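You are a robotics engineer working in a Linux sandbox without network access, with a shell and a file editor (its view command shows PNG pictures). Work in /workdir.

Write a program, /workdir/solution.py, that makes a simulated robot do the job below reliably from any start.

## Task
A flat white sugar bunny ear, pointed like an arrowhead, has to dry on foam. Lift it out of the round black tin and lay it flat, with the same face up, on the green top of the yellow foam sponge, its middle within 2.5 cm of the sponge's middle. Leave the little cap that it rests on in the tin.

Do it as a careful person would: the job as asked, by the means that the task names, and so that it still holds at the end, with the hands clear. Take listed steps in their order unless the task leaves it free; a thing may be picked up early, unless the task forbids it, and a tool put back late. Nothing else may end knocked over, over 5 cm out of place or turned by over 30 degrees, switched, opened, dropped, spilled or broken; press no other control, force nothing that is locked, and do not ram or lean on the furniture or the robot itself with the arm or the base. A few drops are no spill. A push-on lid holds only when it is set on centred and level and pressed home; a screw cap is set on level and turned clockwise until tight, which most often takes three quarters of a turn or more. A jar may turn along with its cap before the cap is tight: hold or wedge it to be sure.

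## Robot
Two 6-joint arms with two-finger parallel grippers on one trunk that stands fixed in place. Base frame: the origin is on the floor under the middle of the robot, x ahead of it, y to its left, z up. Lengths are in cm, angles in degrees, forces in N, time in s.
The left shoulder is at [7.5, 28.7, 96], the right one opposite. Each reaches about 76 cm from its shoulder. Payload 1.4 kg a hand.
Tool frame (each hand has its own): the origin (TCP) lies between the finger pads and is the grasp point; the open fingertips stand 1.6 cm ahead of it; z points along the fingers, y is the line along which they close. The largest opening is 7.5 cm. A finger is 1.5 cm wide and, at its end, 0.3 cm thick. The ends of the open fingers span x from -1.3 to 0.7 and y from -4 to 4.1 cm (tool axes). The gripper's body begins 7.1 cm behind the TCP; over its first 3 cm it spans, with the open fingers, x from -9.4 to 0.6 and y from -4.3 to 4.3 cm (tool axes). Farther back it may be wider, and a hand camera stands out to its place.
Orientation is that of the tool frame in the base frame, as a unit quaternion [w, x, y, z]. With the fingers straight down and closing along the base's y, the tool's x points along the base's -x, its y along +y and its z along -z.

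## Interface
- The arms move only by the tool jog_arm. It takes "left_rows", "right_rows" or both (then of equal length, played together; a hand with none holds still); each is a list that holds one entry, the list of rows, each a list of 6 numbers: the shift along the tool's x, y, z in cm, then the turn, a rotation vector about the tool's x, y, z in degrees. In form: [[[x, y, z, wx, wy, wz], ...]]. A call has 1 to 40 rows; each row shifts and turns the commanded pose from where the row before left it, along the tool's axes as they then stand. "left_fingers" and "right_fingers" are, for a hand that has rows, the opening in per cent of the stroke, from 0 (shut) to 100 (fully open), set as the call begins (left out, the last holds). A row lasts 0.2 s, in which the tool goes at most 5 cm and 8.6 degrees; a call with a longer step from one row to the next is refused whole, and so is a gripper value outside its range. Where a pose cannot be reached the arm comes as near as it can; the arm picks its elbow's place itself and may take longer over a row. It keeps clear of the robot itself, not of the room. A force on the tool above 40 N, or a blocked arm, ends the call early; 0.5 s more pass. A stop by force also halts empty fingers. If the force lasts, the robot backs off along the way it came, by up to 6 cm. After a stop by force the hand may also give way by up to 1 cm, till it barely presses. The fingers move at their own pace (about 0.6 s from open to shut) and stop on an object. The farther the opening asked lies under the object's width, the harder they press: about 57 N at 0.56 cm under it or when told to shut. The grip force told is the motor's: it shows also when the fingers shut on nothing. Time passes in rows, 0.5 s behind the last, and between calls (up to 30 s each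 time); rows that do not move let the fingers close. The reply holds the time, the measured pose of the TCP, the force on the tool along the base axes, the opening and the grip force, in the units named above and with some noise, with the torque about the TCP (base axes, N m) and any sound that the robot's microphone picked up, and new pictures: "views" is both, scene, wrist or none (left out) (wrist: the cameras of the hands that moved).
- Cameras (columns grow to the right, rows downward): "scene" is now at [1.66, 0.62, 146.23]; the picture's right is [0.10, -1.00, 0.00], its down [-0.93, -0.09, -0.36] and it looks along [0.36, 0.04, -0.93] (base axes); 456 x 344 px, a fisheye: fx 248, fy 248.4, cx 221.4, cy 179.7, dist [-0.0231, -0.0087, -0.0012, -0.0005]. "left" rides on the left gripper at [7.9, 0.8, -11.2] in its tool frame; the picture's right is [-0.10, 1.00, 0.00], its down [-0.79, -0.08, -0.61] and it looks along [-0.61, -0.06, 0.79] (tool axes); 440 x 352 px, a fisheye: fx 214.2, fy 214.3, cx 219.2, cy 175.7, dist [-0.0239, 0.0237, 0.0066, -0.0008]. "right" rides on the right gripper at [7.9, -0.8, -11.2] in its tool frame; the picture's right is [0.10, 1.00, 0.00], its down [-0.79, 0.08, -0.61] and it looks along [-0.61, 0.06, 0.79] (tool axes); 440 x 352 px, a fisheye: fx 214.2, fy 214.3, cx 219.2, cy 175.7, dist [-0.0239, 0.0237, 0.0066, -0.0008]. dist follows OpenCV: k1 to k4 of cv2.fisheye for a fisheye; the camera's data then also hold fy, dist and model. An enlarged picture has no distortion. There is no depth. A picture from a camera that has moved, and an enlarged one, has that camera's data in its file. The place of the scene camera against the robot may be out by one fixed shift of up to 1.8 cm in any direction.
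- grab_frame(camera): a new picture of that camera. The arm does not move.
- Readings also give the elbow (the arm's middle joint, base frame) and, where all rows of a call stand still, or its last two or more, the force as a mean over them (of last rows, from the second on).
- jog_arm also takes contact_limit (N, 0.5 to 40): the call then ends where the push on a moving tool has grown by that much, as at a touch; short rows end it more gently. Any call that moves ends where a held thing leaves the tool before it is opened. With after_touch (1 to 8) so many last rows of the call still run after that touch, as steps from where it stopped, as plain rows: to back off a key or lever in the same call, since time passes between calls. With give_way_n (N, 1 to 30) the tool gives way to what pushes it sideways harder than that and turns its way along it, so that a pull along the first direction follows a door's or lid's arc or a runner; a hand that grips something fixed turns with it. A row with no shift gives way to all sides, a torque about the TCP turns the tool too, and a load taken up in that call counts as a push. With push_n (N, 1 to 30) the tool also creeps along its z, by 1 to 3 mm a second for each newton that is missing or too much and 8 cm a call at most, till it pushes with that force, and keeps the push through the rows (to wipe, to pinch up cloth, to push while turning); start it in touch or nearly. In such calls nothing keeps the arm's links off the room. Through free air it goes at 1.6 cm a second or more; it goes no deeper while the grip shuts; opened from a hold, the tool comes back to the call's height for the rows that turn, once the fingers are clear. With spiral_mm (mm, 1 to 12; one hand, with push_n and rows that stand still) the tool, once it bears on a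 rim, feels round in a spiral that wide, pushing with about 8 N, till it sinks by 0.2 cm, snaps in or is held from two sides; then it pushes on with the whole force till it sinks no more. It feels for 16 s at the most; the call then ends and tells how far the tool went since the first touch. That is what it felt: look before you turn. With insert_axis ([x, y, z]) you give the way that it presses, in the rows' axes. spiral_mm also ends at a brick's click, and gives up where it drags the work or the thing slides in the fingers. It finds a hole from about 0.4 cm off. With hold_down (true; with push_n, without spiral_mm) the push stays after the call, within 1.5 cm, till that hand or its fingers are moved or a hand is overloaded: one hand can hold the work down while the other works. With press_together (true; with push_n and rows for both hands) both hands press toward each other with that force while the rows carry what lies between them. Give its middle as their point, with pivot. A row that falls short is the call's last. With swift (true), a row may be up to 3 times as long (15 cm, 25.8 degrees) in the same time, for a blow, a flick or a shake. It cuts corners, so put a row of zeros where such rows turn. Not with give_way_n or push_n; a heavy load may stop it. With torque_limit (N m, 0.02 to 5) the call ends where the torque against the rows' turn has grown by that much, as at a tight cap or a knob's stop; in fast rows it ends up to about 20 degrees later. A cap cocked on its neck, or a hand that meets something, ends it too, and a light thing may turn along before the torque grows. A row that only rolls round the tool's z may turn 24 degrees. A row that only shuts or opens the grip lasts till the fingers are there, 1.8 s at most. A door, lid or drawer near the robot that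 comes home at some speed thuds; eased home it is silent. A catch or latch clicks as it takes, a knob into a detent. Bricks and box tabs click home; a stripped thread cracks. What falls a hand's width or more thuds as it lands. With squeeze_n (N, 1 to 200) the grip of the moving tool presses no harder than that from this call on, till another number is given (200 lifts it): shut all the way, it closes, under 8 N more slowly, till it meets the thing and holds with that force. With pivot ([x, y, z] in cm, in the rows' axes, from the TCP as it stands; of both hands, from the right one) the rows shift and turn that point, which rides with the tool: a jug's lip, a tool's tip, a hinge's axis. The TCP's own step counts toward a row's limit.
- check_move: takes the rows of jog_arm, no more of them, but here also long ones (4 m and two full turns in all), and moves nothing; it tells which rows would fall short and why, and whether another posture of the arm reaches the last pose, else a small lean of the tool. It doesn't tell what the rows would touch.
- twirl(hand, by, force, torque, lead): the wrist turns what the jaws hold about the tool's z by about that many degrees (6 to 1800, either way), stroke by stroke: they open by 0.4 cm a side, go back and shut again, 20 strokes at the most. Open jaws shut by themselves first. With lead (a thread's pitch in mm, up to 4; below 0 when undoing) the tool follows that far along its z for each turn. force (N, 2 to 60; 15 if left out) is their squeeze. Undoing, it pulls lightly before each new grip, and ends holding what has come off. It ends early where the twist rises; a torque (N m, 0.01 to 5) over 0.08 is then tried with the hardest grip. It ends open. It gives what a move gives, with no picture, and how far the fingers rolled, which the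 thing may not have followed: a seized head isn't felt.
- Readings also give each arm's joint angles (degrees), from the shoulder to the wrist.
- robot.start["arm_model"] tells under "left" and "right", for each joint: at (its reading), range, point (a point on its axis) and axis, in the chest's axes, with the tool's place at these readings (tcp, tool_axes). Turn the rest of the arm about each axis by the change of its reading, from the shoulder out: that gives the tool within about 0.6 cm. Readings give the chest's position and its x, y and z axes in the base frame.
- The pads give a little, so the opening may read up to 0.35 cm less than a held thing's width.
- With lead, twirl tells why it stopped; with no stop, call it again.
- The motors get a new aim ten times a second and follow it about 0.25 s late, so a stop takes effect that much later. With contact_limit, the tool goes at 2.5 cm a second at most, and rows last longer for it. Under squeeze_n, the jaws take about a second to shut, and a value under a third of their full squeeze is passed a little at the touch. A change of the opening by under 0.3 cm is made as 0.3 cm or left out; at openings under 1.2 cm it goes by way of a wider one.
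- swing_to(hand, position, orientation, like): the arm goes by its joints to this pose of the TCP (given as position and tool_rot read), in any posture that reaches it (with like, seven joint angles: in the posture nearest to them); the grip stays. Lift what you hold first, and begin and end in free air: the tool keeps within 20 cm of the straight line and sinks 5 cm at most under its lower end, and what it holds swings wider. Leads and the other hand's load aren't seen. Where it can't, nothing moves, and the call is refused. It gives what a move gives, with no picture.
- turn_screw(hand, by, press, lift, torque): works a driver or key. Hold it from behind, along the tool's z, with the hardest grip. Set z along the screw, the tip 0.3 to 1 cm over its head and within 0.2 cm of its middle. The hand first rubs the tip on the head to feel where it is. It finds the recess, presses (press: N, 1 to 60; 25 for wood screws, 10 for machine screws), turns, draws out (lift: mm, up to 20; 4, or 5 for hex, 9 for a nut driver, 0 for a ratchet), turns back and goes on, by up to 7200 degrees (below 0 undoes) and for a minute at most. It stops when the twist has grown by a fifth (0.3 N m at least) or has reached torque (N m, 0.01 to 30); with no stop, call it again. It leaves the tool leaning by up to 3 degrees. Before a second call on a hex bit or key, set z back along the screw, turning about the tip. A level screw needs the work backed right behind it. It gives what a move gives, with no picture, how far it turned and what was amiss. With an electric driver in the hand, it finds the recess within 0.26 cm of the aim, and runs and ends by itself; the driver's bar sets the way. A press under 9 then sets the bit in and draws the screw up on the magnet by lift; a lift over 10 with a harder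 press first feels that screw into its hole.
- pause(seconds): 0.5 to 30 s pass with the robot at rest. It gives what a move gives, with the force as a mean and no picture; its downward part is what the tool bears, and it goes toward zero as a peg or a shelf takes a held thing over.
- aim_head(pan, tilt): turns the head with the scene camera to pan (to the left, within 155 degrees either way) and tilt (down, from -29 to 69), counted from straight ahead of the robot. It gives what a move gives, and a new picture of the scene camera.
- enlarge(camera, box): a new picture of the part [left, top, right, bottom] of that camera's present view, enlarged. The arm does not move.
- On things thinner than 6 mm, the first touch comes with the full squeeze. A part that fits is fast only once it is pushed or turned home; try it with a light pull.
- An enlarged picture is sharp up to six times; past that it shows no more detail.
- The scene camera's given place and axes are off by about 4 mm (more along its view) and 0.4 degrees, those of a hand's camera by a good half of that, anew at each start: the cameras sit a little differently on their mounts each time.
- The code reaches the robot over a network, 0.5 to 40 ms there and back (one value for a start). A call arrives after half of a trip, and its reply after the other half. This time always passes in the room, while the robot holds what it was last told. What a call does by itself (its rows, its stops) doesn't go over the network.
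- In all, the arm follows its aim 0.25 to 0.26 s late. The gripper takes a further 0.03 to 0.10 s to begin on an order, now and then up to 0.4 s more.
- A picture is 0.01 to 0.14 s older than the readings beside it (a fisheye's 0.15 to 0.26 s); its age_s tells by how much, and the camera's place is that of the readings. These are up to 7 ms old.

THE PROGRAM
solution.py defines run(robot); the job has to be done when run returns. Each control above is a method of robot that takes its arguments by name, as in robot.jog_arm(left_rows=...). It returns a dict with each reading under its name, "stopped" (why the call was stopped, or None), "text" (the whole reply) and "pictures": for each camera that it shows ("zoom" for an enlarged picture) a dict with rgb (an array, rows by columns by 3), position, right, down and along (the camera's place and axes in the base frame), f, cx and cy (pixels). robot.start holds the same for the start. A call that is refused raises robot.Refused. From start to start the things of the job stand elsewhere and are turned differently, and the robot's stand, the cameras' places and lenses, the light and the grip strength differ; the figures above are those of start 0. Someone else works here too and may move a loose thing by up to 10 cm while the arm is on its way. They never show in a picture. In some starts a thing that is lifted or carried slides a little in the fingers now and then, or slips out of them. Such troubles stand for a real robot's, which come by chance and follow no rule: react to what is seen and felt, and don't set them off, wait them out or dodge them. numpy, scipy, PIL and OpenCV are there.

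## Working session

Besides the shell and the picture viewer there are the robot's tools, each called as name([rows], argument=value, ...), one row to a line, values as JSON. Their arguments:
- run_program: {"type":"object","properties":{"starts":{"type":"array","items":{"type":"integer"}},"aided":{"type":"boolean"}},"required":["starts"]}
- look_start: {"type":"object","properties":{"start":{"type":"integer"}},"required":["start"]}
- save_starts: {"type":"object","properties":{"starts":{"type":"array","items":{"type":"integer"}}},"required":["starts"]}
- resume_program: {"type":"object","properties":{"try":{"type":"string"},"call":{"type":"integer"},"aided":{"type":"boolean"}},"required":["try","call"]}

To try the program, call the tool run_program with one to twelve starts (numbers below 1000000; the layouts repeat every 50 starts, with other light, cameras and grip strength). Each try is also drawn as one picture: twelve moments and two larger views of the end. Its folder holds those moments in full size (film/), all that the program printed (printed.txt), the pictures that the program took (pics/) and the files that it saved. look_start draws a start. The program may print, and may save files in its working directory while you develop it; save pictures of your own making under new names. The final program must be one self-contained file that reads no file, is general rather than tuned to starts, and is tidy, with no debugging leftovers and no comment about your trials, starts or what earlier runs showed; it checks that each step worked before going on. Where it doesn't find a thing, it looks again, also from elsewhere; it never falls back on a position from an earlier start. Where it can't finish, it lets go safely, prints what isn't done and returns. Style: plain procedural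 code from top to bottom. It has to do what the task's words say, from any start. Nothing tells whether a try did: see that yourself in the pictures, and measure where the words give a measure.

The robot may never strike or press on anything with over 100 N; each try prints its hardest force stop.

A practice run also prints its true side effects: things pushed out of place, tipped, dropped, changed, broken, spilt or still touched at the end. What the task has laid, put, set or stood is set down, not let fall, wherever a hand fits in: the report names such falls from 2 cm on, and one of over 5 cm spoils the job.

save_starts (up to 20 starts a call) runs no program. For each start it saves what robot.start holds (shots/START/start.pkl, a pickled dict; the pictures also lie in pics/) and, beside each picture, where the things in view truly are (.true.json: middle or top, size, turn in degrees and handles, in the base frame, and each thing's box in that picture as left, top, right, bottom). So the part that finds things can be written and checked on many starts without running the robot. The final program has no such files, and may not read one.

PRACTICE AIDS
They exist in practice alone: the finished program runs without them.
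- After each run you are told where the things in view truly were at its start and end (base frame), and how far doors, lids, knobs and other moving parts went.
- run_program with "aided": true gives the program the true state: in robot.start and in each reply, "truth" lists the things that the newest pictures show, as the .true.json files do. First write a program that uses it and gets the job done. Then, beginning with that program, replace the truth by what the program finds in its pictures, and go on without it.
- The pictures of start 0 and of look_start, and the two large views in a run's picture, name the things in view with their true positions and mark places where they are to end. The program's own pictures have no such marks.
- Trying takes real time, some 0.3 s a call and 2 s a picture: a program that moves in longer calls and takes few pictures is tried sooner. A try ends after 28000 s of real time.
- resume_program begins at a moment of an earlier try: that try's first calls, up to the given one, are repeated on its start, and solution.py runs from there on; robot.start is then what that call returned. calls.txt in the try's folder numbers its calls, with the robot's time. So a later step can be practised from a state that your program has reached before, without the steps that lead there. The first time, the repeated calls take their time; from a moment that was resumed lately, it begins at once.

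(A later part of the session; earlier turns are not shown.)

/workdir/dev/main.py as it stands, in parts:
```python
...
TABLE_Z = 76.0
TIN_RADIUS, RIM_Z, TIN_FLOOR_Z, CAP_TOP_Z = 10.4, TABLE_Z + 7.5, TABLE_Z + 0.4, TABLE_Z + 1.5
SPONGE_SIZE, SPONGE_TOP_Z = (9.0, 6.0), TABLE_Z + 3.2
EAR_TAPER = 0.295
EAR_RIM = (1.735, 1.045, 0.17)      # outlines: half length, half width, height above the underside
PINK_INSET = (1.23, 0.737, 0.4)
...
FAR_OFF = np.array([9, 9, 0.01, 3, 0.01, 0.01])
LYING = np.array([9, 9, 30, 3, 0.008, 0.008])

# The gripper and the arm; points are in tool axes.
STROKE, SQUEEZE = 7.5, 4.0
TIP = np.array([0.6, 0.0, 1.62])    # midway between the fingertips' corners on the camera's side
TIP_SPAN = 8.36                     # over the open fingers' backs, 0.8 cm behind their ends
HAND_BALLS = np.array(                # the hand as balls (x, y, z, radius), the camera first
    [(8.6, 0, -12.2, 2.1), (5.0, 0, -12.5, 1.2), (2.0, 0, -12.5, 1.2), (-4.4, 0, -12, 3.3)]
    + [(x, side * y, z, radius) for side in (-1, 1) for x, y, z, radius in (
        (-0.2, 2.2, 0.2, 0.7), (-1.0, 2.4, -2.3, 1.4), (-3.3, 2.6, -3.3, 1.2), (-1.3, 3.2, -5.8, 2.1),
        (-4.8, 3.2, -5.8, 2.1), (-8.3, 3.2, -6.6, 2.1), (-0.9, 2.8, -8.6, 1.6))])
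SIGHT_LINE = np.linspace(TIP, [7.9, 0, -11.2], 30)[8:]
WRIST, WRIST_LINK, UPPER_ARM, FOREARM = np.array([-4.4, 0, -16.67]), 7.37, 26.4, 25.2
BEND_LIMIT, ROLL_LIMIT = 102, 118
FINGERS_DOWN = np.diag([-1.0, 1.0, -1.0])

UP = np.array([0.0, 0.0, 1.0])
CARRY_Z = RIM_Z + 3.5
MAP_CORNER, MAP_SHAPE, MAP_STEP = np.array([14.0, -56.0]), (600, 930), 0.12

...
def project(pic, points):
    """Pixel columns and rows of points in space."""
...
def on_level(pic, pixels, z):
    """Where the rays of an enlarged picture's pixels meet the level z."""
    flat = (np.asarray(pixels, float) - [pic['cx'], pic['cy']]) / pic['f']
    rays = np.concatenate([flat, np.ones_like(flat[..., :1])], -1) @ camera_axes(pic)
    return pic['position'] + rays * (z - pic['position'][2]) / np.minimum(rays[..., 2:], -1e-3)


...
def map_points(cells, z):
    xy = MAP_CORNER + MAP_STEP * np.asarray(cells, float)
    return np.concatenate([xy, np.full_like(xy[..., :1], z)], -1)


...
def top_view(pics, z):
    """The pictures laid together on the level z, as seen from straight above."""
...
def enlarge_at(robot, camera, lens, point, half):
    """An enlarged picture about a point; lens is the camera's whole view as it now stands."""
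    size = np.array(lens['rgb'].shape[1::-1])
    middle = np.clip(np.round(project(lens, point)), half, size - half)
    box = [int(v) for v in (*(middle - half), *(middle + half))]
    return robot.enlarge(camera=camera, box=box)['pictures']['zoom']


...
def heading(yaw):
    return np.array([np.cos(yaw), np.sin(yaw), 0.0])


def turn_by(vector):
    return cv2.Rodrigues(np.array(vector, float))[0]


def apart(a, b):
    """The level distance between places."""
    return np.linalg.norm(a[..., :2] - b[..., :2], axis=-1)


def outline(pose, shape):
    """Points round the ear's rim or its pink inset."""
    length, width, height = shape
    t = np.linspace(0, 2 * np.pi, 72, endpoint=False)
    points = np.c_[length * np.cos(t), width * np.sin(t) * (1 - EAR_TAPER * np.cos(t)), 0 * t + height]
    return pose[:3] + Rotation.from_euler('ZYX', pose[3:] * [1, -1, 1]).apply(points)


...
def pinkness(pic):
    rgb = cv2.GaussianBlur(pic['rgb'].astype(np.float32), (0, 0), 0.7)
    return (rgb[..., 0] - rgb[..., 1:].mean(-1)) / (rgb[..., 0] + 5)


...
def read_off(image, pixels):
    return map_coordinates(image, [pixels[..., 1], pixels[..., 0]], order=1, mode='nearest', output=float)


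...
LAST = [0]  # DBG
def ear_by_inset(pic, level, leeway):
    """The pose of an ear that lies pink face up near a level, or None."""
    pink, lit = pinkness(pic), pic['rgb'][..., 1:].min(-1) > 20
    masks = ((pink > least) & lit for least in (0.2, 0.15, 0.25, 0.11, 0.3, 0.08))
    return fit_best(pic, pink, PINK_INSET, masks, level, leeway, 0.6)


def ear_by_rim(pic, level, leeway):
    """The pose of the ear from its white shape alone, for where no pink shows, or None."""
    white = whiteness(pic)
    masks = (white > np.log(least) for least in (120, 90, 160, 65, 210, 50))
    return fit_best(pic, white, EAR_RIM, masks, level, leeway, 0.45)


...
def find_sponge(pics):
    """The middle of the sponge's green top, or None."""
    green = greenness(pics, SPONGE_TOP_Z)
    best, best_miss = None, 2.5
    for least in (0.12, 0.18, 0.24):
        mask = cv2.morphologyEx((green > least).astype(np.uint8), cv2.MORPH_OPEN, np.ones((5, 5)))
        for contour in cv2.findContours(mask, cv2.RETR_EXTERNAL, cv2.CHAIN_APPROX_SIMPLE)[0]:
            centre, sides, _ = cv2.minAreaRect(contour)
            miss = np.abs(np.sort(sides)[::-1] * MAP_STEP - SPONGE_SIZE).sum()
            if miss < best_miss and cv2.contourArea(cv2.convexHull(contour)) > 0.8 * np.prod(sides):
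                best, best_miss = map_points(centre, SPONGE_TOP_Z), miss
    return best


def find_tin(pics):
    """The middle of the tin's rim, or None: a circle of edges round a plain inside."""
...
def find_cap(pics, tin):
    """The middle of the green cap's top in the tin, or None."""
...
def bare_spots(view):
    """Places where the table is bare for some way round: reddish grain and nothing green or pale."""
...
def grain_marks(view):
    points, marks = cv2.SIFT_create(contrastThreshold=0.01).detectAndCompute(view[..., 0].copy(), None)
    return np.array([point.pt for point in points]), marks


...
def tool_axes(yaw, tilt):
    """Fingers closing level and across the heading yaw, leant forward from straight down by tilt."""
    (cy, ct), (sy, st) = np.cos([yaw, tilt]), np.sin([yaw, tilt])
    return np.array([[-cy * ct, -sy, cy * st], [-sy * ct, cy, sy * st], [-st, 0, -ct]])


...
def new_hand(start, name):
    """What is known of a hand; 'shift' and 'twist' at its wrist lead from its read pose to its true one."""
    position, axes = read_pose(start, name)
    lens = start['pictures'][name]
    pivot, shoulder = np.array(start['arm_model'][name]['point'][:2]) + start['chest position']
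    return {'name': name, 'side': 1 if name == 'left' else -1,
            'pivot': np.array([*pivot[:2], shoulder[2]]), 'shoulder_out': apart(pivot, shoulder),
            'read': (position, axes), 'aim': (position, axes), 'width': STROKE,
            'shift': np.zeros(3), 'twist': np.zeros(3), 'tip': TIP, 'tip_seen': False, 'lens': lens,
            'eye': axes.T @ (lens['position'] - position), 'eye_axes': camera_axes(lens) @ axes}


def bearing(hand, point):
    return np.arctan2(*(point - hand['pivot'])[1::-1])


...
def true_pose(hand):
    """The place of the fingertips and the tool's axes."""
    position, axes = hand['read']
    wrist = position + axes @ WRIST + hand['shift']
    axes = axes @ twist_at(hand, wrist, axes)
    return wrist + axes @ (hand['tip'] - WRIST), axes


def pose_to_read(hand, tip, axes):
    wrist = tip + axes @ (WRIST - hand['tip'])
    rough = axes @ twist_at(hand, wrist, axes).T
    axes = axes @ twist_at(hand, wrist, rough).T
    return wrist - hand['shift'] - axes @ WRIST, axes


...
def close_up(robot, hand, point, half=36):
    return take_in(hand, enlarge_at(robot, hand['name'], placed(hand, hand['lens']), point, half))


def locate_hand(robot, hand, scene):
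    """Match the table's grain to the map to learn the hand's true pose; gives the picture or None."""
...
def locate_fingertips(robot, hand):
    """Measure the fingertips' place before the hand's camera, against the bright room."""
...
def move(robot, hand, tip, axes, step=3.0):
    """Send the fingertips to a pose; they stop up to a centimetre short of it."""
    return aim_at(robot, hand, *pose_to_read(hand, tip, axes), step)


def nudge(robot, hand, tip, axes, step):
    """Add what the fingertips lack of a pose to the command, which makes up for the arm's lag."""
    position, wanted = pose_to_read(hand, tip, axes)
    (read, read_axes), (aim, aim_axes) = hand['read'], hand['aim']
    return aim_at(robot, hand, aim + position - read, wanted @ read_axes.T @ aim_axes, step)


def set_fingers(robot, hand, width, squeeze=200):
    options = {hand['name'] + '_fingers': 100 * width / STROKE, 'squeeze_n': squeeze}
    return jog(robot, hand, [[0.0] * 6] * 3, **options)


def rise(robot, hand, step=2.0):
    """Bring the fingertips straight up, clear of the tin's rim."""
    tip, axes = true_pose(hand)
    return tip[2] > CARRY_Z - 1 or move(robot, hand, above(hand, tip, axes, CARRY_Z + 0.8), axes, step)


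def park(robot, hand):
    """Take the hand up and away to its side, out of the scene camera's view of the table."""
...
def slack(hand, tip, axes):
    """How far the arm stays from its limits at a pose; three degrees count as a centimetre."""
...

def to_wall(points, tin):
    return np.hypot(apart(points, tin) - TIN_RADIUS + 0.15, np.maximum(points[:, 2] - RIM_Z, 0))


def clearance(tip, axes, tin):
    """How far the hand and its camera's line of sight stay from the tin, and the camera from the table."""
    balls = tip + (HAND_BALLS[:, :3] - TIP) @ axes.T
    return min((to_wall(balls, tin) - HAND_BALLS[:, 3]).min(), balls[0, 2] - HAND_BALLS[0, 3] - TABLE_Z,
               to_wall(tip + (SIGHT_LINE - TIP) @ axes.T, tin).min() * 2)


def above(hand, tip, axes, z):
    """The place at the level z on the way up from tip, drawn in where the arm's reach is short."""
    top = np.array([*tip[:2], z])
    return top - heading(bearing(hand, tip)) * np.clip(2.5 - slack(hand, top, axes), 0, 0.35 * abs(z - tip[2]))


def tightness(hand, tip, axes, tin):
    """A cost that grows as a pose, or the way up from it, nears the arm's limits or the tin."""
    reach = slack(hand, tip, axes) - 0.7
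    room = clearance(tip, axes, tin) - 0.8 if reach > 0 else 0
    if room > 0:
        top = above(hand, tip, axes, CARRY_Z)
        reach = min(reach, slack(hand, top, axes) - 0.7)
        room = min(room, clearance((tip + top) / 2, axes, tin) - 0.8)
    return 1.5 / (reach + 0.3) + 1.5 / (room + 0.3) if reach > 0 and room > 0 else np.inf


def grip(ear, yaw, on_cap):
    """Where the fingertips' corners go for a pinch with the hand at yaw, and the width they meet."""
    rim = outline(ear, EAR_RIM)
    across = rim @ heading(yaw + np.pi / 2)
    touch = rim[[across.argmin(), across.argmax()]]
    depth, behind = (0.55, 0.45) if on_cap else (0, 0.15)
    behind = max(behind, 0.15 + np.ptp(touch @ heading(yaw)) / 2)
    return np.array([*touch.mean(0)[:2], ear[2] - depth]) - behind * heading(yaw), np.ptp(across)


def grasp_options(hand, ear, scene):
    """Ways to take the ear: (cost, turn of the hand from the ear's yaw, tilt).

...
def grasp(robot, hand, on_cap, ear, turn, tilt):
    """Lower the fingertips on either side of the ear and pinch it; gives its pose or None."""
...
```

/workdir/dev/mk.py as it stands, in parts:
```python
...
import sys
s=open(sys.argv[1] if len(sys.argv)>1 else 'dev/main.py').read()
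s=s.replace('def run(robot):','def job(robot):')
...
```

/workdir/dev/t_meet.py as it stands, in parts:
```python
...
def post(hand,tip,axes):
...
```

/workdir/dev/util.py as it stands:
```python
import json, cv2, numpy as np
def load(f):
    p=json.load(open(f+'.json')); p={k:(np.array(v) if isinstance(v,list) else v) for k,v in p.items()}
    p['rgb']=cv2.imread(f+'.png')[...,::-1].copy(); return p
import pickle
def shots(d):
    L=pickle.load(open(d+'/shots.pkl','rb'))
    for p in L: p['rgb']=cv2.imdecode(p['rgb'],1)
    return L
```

```bash
cd /workdir; python - <<'E'
src=open('dev/t_meet.py').read().split('rng=np')[0]
exec(src)
from scipy.optimize import differential_evolution
for tT in (25,40):
  for sg in (-1,1):
    def f(x,show=False):
        az,el,ro,my,mz=x
        F=Rotation.from_euler('ZYZ',[az,90-el,ro],degrees=True).as_matrix()
        c=-9
        for mx in (46,52):
            M=np.array([mx,my,mz])
            P=[post(L,M,F@tool_axes(0,np.radians(tT)))]+[post(R,M,F@turn_by([0,0,sg*np.pi/2])@np.diag([1,-1,-1])@tool_axes(0,np.radians(tg))) for tg in (10,30)]
            c=max(c,*map(cost,P))
            if show: print('   ',*[p.round(0) for p in P])
        return c+0.15*(mz-90)
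    r=differential_evolution(f,[(50,130),(-50,50),(-180,180),(-12,16),(88,102)],seed=1,maxiter=40,popsize=12,tol=1e-3,polish=False)
    print(tT,sg,r.x.round(1),round(r.fun,1)); f(r.x,True)
E
```

```text
25 -1 [92.5  3.5  7.5 15.9 90. ] 2.0
    [ 40. -19. -61. -83. -13.  84.] [  42. -141.   50.  101.   93.   83.] [  36. -146.   26.   98.   89.   84.]
    [ 46. -10. -61. -85. -12.  84.] [  47. -128.   53.  101.   94.   83.] [  41. -136.   30.   98.   89.   84.]
25 1 [ 85.3  -9.9 -74.8 -12.   88.2] 4.9
    [  37. -155.  -39. -110.   94.   80.] [ 36. -48.  70. 108.   2.  80.] [ 39. -26.  51. 103.  -5.  84.]
    [  42. -145.  -43. -110.   94.   80.] [ 42. -38.  70. 109.   3.  80.] [ 45. -15.  51. 103.  -5.  84.]
40 -1 [92.6 -4.   1.5 15.4 90.2] -0.3
    [ 39. -26. -54. -86.  -4.  86.] [  41. -127.   50.   86.   83.   85.] [  36. -139.   26.   87.   85.   85.]
    [ 45. -17. -54. -87.  -3.  86.] [  46. -114.   54.   85.   83.   85.] [  41. -129.   30.   87.   85.   85.]
40 1 [ 86.  -11.5 -73.7 -11.9  89.6] 4.7
    [  33. -154.  -20. -109.   89.   82.] [ 36. -42.  69. 107.   0.  82.] [ 40. -21.  50. 103.  -6.  86.]
    [  38. -144.  -25. -109.   88.   82.] [ 42. -32.  69. 108.   0.  82.] [ 46. -10.  50. 103.  -6.  86.]
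```

```bash
cd /workdir; python - <<'E'
s=open('dev/main.py').read()
# constants
s=s.replace('''LYING = np.array([9, 9, 30, 3, 0.008, 0.008])
''','''LYING = np.array([9, 9, 30, 3, 0.008, 0.008])
HELD = np.array([9, 9, 30, 3, 0.1, 0.1])
''')
s=s.replace("SPONGE_SIZE, SPONGE_TOP_Z = (9.0, 6.0), TABLE_Z + 3.2","SPONGE_SIZE, SPONGE_TOP_Z = np.array([9.0, 6.0]), TABLE_Z + 3.2\nCAP_RADIUS, EAR_THICKNESS = 1.35, 0.4")
s=s.replace("FINGERS_DOWN = np.diag([-1.0, 1.0, -1.0])\n","")
s=s.replace("CARRY_Z = RIM_Z + 3.5\n","CARRY_Z, MEETING_Z, TAKER_TILT = RIM_Z + 3.5, RIM_Z + 9.5, np.radians(35)\n")
# sponge with yaw
s=s.replace('''"""The middle of the sponge's green top, or None."""''','''"""The middle of the sponge's green top and the yaw of its long side, or None."""''')
s=s.replace("centre, sides, _ = cv2.minAreaRect(contour)","centre, sides, angle = cv2.minAreaRect(contour)")
s=s.replace("best, best_miss = map_points(centre, SPONGE_TOP_Z), miss","yaw = np.radians(angle + 90 * (sides[0] < sides[1]))\n                best, best_miss = np.r_[map_points(centre, SPONGE_TOP_Z), yaw], miss")
s=s.replace('''def ear_by_rim(pic, level, leeway):''','''def shows_pink(pic, ear):
    """Whether some of the ear's upper face is pinker than its border."""
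    pink, inset = pinkness(pic), outline(ear, PINK_INSET)
    middle = inset.mean(0)
    inner, border = (read_off(pink, project(pic, middle + (inset - middle) * k)) for k in (0.75, 1.2))
    print('      pink', np.percentile(inner, 80).round(2), np.median(border).round(2))  # DBG
    return np.percentile(inner, 80) - np.median(border) > 0.06


def ear_by_rim(pic, level, leeway):''')
# frame
s=s.replace("'tip_seen': False, 'lens': lens,","'tip_seen': False, 'frame': np.eye(3), 'lens': lens,")
s=s.replace('''    """The place of the fingertips and the tool's axes."""''','''    """The place of the fingertips and the tool's axes, in the frame that the hand works in."""''')
s=s.replace("    return wrist + axes @ (hand['tip'] - WRIST), axes\n","    return (wrist + axes @ (hand['tip'] - WRIST)) @ hand['frame'], hand['frame'].T @ axes\n")
s=s.replace("def pose_to_read(hand, tip, axes):\n","def pose_to_read(hand, tip, axes):\n    tip, axes = hand['frame'] @ tip, hand['frame'] @ axes\n")
a=s.index('def to_wall(')
s=s[:a]+'''def to_wall(points, tin):
    return np.hypot(apart(points, tin) - TIN_RADIUS + 0.15, np.maximum(points[:, 2] - RIM_Z, 0))


def to_sponge(points, sponge):
    local = (points - sponge[:3]) @ turn_by(sponge[3] * UP)
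    return np.linalg.norm(np.maximum(np.c_[np.abs(local[:, :2]) - SPONGE_SIZE / 2, local[:, 2]], 0), axis=1)


def clearance(tip, axes, scene):
    """How far the hand stays from the tin and the sponge, and its camera from the table."""
    balls, radii = tip + (HAND_BALLS[:, :3] - TIP) @ axes.T, HAND_BALLS[:, 3]
    gaps = to_wall(balls, scene['tin'])
    if tip[2] < SPONGE_TOP_Z - 1.5:
        gaps = np.minimum(gaps, to_sponge(balls, scene['sponge']))
    return min((gaps - radii).min(), balls[0, 2] - radii[0] - TABLE_Z)


def in_sight(tip, axes, scene):
    """Whether the hand's camera sees its fingertips past the tin and the sponge."""
    line = tip + (SIGHT_LINE - TIP) @ axes.T
    return min(to_wall(line, scene['tin']).min(), to_sponge(line, scene['sponge']).min()) > 0.4


def above(hand, tip, axes, z):
    """The place at the level z on the way up from tip, drawn in where the arm's reach is short."""
    top = np.array([*tip[:2], z])
    return top - heading(bearing(hand, tip)) * np.clip(2.5 - slack(hand, top, axes), 0, 0.35 * abs(z - tip[2]))


def tightness(hand, tip, axes, scene):
    """A cost that grows as a pose, or the way up from it, nears the arm's limits or a thing."""
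    reach = slack(hand, tip, axes) - 0.7
    room = clearance(tip, axes, scene) - 0.7 if reach > 0 else 0
    if room > 0:
        top = above(hand, tip, axes, CARRY_Z)
        reach = min(reach, slack(hand, top, axes) - 0.7)
        room = min(room, clearance((tip + top) / 2, axes, scene) - 0.7)
    return 1.5 / (reach + 0.3) + 1.5 / (room + 0.3) if reach > 0 and room > 0 else np.inf


def grip(ear, yaw, depth):
    """Where the fingertips' corners go for a pinch with the hand at yaw, and the width they meet."""
    rim = outline(ear, EAR_RIM)
    across = rim @ heading(yaw + np.pi / 2)
    touch = rim[[across.argmin(), across.argmax()]]
    behind = max(0.2 + depth / 2, 0.15 + np.ptp(touch @ heading(yaw)) / 2)
    return np.array([*touch.mean(0)[:2], ear[2] - depth]) - behind * heading(yaw), np.ptp(across)


def cap_in_way(tip, yaw, width, cap):
    """How deep the fingertips' path cuts into the bare cap."""
    path = np.array([tip + ahead * heading(yaw) + side * (width / 2 + out) * heading(yaw + np.pi / 2)
                     for ahead in (0, 0.7, 1.4) for side in (-1, 1) for out in (0, 0.9)])
    return 0 if cap is None else max(0, CAP_RADIUS + 0.4 - apart(path, cap).min())


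def grasp_options(hand, ear, scene):
    """Ways to take the ear: (cost, turn of the hand from the ear's yaw, tilt).

    The cap is wider than the ear but shorter, so on the cap the ear is taken by its two ends."""
    raised = scene['depth'] == DEEP
    options = []
    for square in (90, 270) if raised else (0, 90, 180, 270):
        for skew in (0, -8, 8, -16, 16, -24, 24) if square % 180 else (0, -15, 15, -30, 30, -45, 45):
            turn = np.radians(square + skew)
            tip, width = grip(ear, ear[3] + turn, scene['depth'])
            base = abs(skew) / 8 + 8 * cap_in_way(tip, ear[3] + turn, width, scene['cap'])
            for tilt in np.arange(7.5, 46, 2.5):
                axes = tool_axes(ear[3] + turn, np.radians(tilt))
                cost = tightness(hand, tip, axes, scene)
                if cost < np.inf and in_sight(tip + 3 * UP, axes, scene):
                    cost += ((tilt - (20 if raised else 12)) / 12) ** 2 + 4 * (not in_sight(tip, axes, scene))
                    options.append((base + cost, turn, np.radians(tilt)))
    return options


def lay_options(hand, spot, scene):
    """Ways to bring the ear to a spot, or a little short of it: (cost, place, yaw, tilt)."""
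    toward = bearing(hand, spot[:3])
    options = []
    for short in (0, 0.8, 1.6):
        place = spot[:3] - short * heading(toward)
        for swing in range(-60, 61, 15):
            for tilt in np.radians(np.arange(8, 63, 3)):
                yaw = toward + np.radians(swing)
                cost = tightness(hand, place - 0.5 * heading(yaw), tool_axes(yaw, tilt), scene)
                if cost < np.inf:
                    options.append((cost + (swing / 40) ** 2 + 2 * short ** 2, place, yaw, tilt))
        if len(options) > 12:
            break
    return options


def best_lay(lays, grasp_tilt):
    """The cheapest way to lay an ear that was taken at grasp_tilt, and its cost; tipping it costs."""
    costs = [lay[0] + (np.degrees(lay[3] - grasp_tilt) / 14) ** 2
             if abs(lay[3] - grasp_tilt) < np.radians(43) else np.inf for lay in lays]
    return (min(costs), lays[np.argmin(costs)]) if costs else (np.inf, None)


def best_grasp(hand, ear, spot, scene):
    """The cheapest grasp from which this hand can go on to the spot: (cost, turn, tilt)."""
    grasps, lays = grasp_options(hand, ear, scene), lay_options(hand, spot, scene)
    onward = {tilt: best_lay(lays, tilt)[0] for tilt in {grasp[2] for grasp in grasps}}
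    return min([(cost + onward[tilt], turn, tilt) for cost, turn, tilt in grasps], default=(np.inf, 0, 0))


def relay_spot(hands, scene):
    """A bare spot on the table that both hands reach with ease, or None."""
    spots = [spot for spot in scene['bare'] if apart(spot, scene['tin']) > TIN_RADIUS + 6
             and apart(spot, scene['sponge']) > 11]
    return min(spots, default=None, key=lambda spot: max(apart(spot, hand['pivot']) for hand in hands)
               + 0.2 * apart(spot, scene['ear']))


def plan(hands, scene):
    """The hand and the spot for the ear's next move: the sponge, or else a stop on the way to it."""
    for spot in (scene['sponge'], relay_spot(hands, scene)):
        if spot is not None and (spot is scene['sponge'] or apart(spot, scene['ear']) > 3):
            costs = [best_grasp(hand, scene['ear'], spot, scene)[0] for hand in hands]
            print('   plan', spot, np.array(costs))  # DBG
            if min(costs) < np.inf:
                return hands[np.argmin(costs)], spot
    return None, None


# ---------------------------------------------------------------- the steps of the job

def find_ear(scene, pics, leeway):
    """Look for the ear in enlarged pictures and set it on the level of what it lies on."""
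    in_tin = CAP_TOP_Z if scene['cap'] is None else TIN_FLOOR_Z
    for finder in (ear_by_inset, ear_by_rim):
        for pic in pics:
            ear = finder(pic, CAP_TOP_Z, leeway)
            if ear is None:
                continue
            pixel = project(pic, ear[:3])
            if to_sponge(on_level(pic, pixel[None], SPONGE_TOP_Z), scene['sponge'])[0] == 0:
                level = SPONGE_TOP_Z
            else:
                level = in_tin if apart(on_level(pic, pixel, in_tin), scene['tin']) < TIN_RADIUS else TABLE_Z
            scene.update(ear=np.r_[on_level(pic, pixel, level), ear[3], 0, 0], pink_up=finder is ear_by_inset,
                         depth=DEEP if level == CAP_TOP_Z else SHALLOW)
            return True
    return False


def look_over_table(robot, pan, tilt):
    """What the scene camera shows of the table and the things; None for a thing not seen."""
    lens = robot.aim_head(pan=pan, tilt=tilt)['pictures']['scene']
    pics = [enlarge_at(robot, 'scene', lens, [48, y, TABLE_Z], 75) for y in (-27, 0, 27)]
    view = top_view(pics, TABLE_Z)
    scene = {'grain': grain_marks(view), 'bare': bare_spots(view),
             'tin': find_tin(pics), 'sponge': find_sponge(pics), 'cap': None, 'ear': None, 'pink_up': False}
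    if scene['tin'] is not None and scene['sponge'] is not None:
        scene['cap'] = find_cap(pics, scene['tin'])
        find_ear(scene, pics, FAR_OFF)
    print('   scene tin', scene['tin'], 'sponge', scene['sponge'], 'ear', scene['ear'], scene['pink_up'])  # DBG
    return scene


def approach(robot, hand, scene, spot):
    """Come down over the ear in stages, looking at each; gives (ear, turn, tilt) or None."""
    ear = scene['ear']
    _, turn, tilt = best_grasp(hand, ear, spot, scene)
    sightings = 0
    for stage, z in enumerate((CARRY_Z + 2, CARRY_Z + 1, ear[2] + 6, ear[2] + 3)):
        axes = tool_axes(ear[3] + turn, tilt)
        tip, width = grip(ear, ear[3] + turn, scene['depth'])
        if not move(robot, hand, above(hand, tip, axes, z), axes):
            return None
        if stage == 0:
            locate_hand(robot, hand, scene)
        elif stage == 1:
            set_fingers(robot, hand, width + 1.3)
        pic = close_up(robot, hand, ear[:3])
        seen = ear_by_inset(pic, ear[2], LYING)
        if seen is None:
            seen = ear_by_rim(pic, ear[2], LYING)
        print('   approach', round(z, 1), seen, round(LAST[0], 2))  # DBG
        if seen is None or np.linalg.norm(seen[:3] - ear[:3]) > 2.5:
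            if stage == 0 or (stage == 3 and sightings == 0):
                print('The ear is not where it was seen.')
                return None
            continue
        sightings += stage >= 2
        scene['pink_up'] |= shows_pink(pic, seen)
        hand['shift'] = hand['shift'] + ear[:3] - seen[:3]
        turn += np.pi * round((ear[3] - seen[3]) / np.pi)
        ear = np.r_[ear[:3], seen[3:]]
        if stage == 0:
            cost, turn, tilt = best_grasp(hand, ear, spot, scene)
            print('   grasp', hand['name'], round(cost, 2), np.degrees([turn, tilt]))  # DBG
            if cost == np.inf:
                return None
    return ear, turn, tilt


def track(robot, hand, ear, leeway, within):
    """The ear's pose as the hand's camera now shows it near the given pose, or None."""
    seen = ear_by_inset(close_up(robot, hand, ear[:3]), ear[2], leeway)
    print('      see', seen, 'w', hand['width'], 'tip-ear', true_pose(hand)[0] - (ear if seen is None else seen)[:3])  # DBG
    return seen if seen is not None and np.linalg.norm(seen[:3] - ear[:3]) < within else None


def pinch(robot, hand, ear, yaw, tilt, depth, leeway):
    """Lower the fingertips on either side of the ear and shut them.

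    Gives the ear's mid-level rim about the fingertips, in tool axes, or None."""
    for height in (1.4, 1.1, 1.1, 1.1, 0.5, -0.1, -0.1, -0.1):
        tip = true_pose(hand)[0]
        goal, width = grip(ear, yaw, depth)
        if height == 1.1 and apart(goal, tip) < 0.2:
            continue
        if height < 0 and tip[2] < goal[2] + 0.12:
            break
        goal[2] = min(goal[2] + height, tip[2])
        if not nudge(robot, hand, goal, tool_axes(yaw, tilt), 0.5):
            return None
        seen = track(robot, hand, ear, leeway, 0.7)
        ear = ear if seen is None else seen
    set_fingers(robot, hand, 0, SQUEEZE)
    track(robot, hand, ear, leeway, 0.7)  # DBG
    if not 1.8 < hand['width'] < width + 0.35:
        print('The fingers did not close on the ear alone.')
        return None
    tip, axes = true_pose(hand)
    rim = (outline(ear, (*EAR_RIM[:2], EAR_THICKNESS / 2)) - tip) @ axes
    return rim - [0, rim[:, 1].mean(), 0]


def holding(hand):
    return hand['width'] > 1.2


def lift(robot, hand):
    """Raise the held ear clear of the tin's rim; False if it stays behind."""
    tip, axes = true_pose(hand)
    nudge(robot, hand, above(hand, tip, axes, tip[2] + 3.2), axes, 0.7)
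    print('   lifted', hand['width'])  # DBG
    if holding(hand):
        move(robot, hand, above(hand, tip, axes, CARRY_Z), axes, 2.0)
    print('   risen', hand['width'], true_pose(hand)[0])  # DBG
    return holding(hand) and true_pose(hand)[0][2] > RIM_Z + 1.5


def turn_over(robot, giver, taker, scene, rim, tilt):
    """Hold the ear up on edge and let the other hand take it from its pink side; gives its rim there."""
    meeting = np.array([np.clip(scene['tin'][0] - 2, 46, 52), 14 * taker['side'], MEETING_Z])
    quarter = turn_by([taker['side'] * np.pi / 2, 0, 0])
    move(robot, giver, meeting + [-4, -6 * taker['side'], 0], tool_axes(0.6 * taker['side'], tilt))
    if not move(robot, giver, meeting, quarter @ tool_axes(0, tilt)) or not holding(giver):
        return None
    tip, axes = true_pose(giver)
    points = (tip + rim @ axes.T) @ quarter.T
    middle = points.mean(0)
    ear = np.r_[middle - EAR_THICKNESS / 2 * UP, np.arctan2(*(points[0] - middle)[1::-1]), 0, 0]
    yaw = taker['side'] * np.pi / 2
    taker['frame'] = quarter.T
    taken = None
    for height in (9, 5, 3):
        tip, width = grip(ear, yaw, DEEP)
        if not move(robot, taker, tip + height * UP, tool_axes(yaw, TAKER_TILT)):
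            break
        if height == 9:
            set_fingers(robot, taker, width + 1.3)
        ear = track(robot, taker, ear, HELD, 3.0)
        if ear is None:
            break
    else:
        taken = pinch(robot, taker, ear, yaw, TAKER_TILT, DEEP, HELD)
    taker['frame'] = np.eye(3)
    empty = taker if taken is None else giver
    set_fingers(robot, empty, 5.0)
    tip, axes = true_pose(empty)
    move(robot, empty, tip + [0, 9 * empty['side'], 1], axes, 1.5)
    park(robot, empty)
    return taken if holding(taker) else None


def lay(robot, hand, scene, spot, rim, grasp_tilt):
    """Carry the ear to the spot, following the sponge if it has moved, and set it down there."""
    low = False
    for _ in range(10):
        cost, way = best_lay(lay_options(hand, spot, scene), grasp_tilt)
        if cost == np.inf:
            return False
        _, place, yaw, tilt = way
        print('   lay', round(cost, 2), place, np.degrees([yaw, tilt]))  # DBG
        axes = tool_axes(yaw, tilt)
        about = rim @ axes.T
        goal = place - [*about.mean(0)[:2], min(about[:, 2].min() - EAR_THICKNESS / 2, 0)]
        move(robot, hand, above(hand, goal, axes, goal[2] + 2.5 if low else CARRY_Z), axes, 2.5)
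        if not holding(hand):
            return False
        pic = locate_hand(robot, hand, scene)
        sponge = find_sponge([pic]) if pic is not None and spot is scene['sponge'] else None
        print('      sponge', sponge, 'w', hand['width'])  # DBG
        if sponge is not None and apart(sponge, spot) > 0.8:
            scene['sponge'] = spot = sponge
            low = False
            rise(robot, hand)
        elif low:
            break
        else:
            low = True
    for height in (0.8, -0.1, -0.1, -0.1):
        nudge(robot, hand, goal + height * UP, axes, 0.5)
        print('      down', true_pose(hand)[0] - goal, hand['width'])  # DBG
        if true_pose(hand)[0][2] < goal[2] + 0.2:
            break
    if not holding(hand):
        return False
    set_fingers(robot, hand, hand['width'] + 1.6)
    return True


def move_ear(robot, hands, scene):
    """Take the ear one move toward the sponge; True if it was set down with its pink face up."""
    hand, spot = plan(hands, scene)
    if hand is None or not locate_fingertips(robot, hand):
        return False
    other = hands[hand is hands[0]]
    way = approach(robot, hand, scene, spot)
    if way is None:
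        return False
    ear, turn, tilt = way
    if FORCE_FLIP: scene['pink_up'] = False; FORCE_FLIP.pop()  # DBG
    if not scene['pink_up']:
        locate_fingertips(robot, other)
    rim = pinch(robot, hand, ear, ear[3] + turn, tilt, scene['depth'], LYING)
    if rim is not None and lift(robot, hand):
        if not scene['pink_up']:
            taken = turn_over(robot, hand, other, scene, rim, tilt)
            if taken is not None:
                hand, rim, tilt, spot, scene['pink_up'] = other, taken, TAKER_TILT, scene['sponge'], True
        for place in (spot, relay_spot(hands, scene), ear[:3]):
            if place is not None and holding(hand) and lay(robot, hand, scene, place, rim, tilt):
                return scene['pink_up']
    set_fingers(robot, hand, 4.7)
    return False
FORCE_FLIP = []  # DBG


def run(robot):
    hands = [new_hand(robot.start, name) for name in ('left', 'right')]
    laid = False
    for attempt in range(5):
        for hand in hands:
            park(robot, hand)
        scene = look_over_table(robot, 0, 55)
        if scene['ear'] is None:
            break
        if laid and apart(scene['ear'], scene['sponge']) < 2.1:
            print('The ear lies on the sponge.', apart(scene['ear'], scene['sponge']), scene['cap'])
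            return
        for hand in hands:
            locate_hand(robot, hand, scene)
        laid = move_ear(robot, hands, scene)
    print('Not done.')
'''
s=s.replace("STROKE, SQUEEZE = 7.5, 4.0","STROKE, SQUEEZE = 7.5, 4.0\nDEEP, SHALLOW = 0.55, 0.1           # how far the fingertips aim past the ear: in the air, on a flat top")
open('dev/main.py','w').write(s)
E
cat > dev/t_scene.py <<'E'
import sys, pickle, time, glob; sys.path.insert(0,'dev')
from main import *
from util import load
import builtins, main
main.print=lambda *a: None
for d in sorted(glob.glob('runs/01[1-7]_*')):
    fs=[f[:-4] for f in sorted(glob.glob(d+'/pics/*zoom.png'))]
    fs=[f for f in fs if load(f)['position'][2]>130]
    for k in range(0,len(fs),3):
        pics=[load(f) for f in fs[k:k+3]]
        r=[]
        for p in pics:
            e=ear_by_inset(p,CAP_TOP_Z,FAR_OFF); a=LAST[0]
            g=ear_by_rim(p,CAP_TOP_Z,FAR_OFF); b=LAST[0]
            r.append(('' if e is None else 'P%.2f(%.0f,%.0f)'%(a,*e[:2]))+('' if g is None else 'R%.2f(%.0f,%.0f,%.0f)'%(b,*g[:2],np.degrees(g[3])%360)))
        print(d[5:],k//3,r)
E
python dev/t_scene.py > dev/o.txt; wc -l dev/o.txt; grep -v "P" dev/o.txt; echo; grep -v R dev/o.txt; echo;  grep P dev/o.txt | head -20
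```

```text
95 dev/o.txt
011_start3 1 ['', 'R0.50(55,-22,189)', '']
011_start3 2 ['', '', '']
011_start3 3 ['', '', '']
011_start3 4 ['', '', '']
013_start1 1 ['', '', '']
014_start1 1 ['', 'R0.90(49,14,293)', 'R0.86(49,14,292)']
015_start1 1 ['', '', '']
015_start5 0 ['', '', '']
015_start5 1 ['', '', '']
017_start13 1 ['', 'R0.64(56,4,302)', '']
017_start18 1 ['', 'R0.61(45,19,326)', '']
017_start20 1 ['', 'R0.78(70,9,10)', '']
017_start22 1 ['', 'R0.88(50,16,325)', 'R0.53(49,16,322)']

011_start0 1 ['P0.99(56,-16)', 'P1.00(56,-16)', '']
011_start0 2 ['P1.00(56,-16)', 'P1.00(56,-16)', '']
011_start0 3 ['P1.00(56,-16)', 'P1.00(56,-16)', '']
011_start0 4 ['P1.00(56,-16)', 'P1.00(56,-16)', '']
011_start3 0 ['P1.00(53,-18)', 'P1.00(52,-18)', '']
011_start3 2 ['', '', '']
011_start3 3 ['', '', '']
011_start3 4 ['', '', '']
012_start1 0 ['P0.62(47,-13)', 'P0.69(47,-13)', '']
012_start10 0 ['P1.00(50,-11)', 'P1.00(50,-11)', '']
012_start3 0 ['P1.00(52,-18)', 'P1.00(52,-18)', '']
013_start1 1 ['', '', '']
013_start4 1 ['P0.88(60,-2)', 'P1.00(60,-2)', '']
013_start8 1 ['', 'P1.00(56,24)', 'P1.00(56,24)']
014_start1 0 ['P0.62(47,-13)', 'P0.69(47,-13)', '']
015_start1 0 ['P0.64(47,-13)', 'P0.67(47,-13)', '']
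015_start1 1 ['', '', '']
015_start10 0 ['P1.00(50,-11)', 'P1.00(50,-11)', '']
015_start3 0 ['P1.00(52,-18)', 'P1.00(52,-18)', '']
015_start4 0 ['P1.00(56,-19)', 'P1.00(56,-19)', '']
015_start4 1 ['P0.82(60,-2)', 'P1.00(60,-2)', '']
015_start5 0 ['', '', '']
015_start5 1 ['', '', '']
015_start6 0 ['P0.82(56,-14)', 'P1.00(56,-14)', '']
015_start6 1 ['', 'P0.92(59,14)', 'P0.69(59,14)']
015_start9 1 ['', '', 'P1.00(46,30)']
016_start10 0 ['P1.00(50,-11)', 'P1.00(50,-11)', '']
017_start16 0 ['P1.00(46,-15)', 'P1.00(46,-15)', '']
017_start18 0 ['P0.69(51,-12)', 'P0.67(51,-12)', '']
017_start20 0 ['P1.00(57,-17)', 'P1.00(57,-17)', '']

011_start0 0 ['P1.00(50,-16)R0.50(50,-16,351)', 'P1.00(50,-16)R0.85(50,-16,359)', '']
011_start0 1 ['P0.99(56,-16)', 'P1.00(56,-16)', '']
011_start0 2 ['P1.00(56,-16)', 'P1.00(56,-16)', '']
011_start0 3 ['P1.00(56,-16)', 'P1.00(56,-16)', '']
011_start0 4 ['P1.00(56,-16)', 'P1.00(56,-16)', '']
011_start2 0 ['P1.00(37,-6)R0.54(37,-6,353)', 'P1.00(37,-6)R0.60(37,-6,358)', '']
011_start2 1 ['', 'P1.00(41,21)R0.72(41,21,338)', 'P1.00(40,21)R0.49(40,21,332)']
011_start3 0 ['P1.00(53,-18)', 'P1.00(52,-18)', '']
011_start7 0 ['P1.00(51,-14)R0.51(51,-14,352)', 'P1.00(52,-14)R0.69(52,-14,358)', '']
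011_start7 1 ['', 'P1.00(42,2)R0.97(42,2,29)', 'P1.00(42,2)R0.82(42,2,27)']
011_start7 2 ['', 'P1.00(42,2)R0.97(43,2,28)', 'P1.00(42,2)R0.88(43,2,28)']
011_start7 3 ['', 'P1.00(61,20)R0.54(61,20,346)', 'P1.00(61,20)']
012_start0 0 ['P1.00(50,-16)R0.47(50,-16,351)', 'P1.00(50,-16)R0.68(50,-16,359)', '']
012_start1 0 ['P0.62(47,-13)', 'P0.69(47,-13)', '']
012_start10 0 ['P1.00(50,-11)', 'P1.00(50,-11)', '']
012_start11 0 ['P1.00(42,-8)R0.94(42,-8,359)', 'P1.00(42,-8)R0.96(42,-8,359)', '']
012_start12 0 ['P1.00(49,-12)R0.72(49,-12,359)', 'P1.00(49,-12)R0.89(49,-12,359)', '']
012_start13 0 ['P0.69(52,-12)R0.47(52,-12,356)', 'P0.79(52,-12)R0.50(52,-12,353)', '']
012_start2 0 ['P1.00(37,-6)R0.56(37,-6,353)', 'P1.00(37,-6)R0.62(37,-6,357)', '']
012_start3 0 ['P1.00(52,-18)', 'P1.00(52,-18)', '']
```

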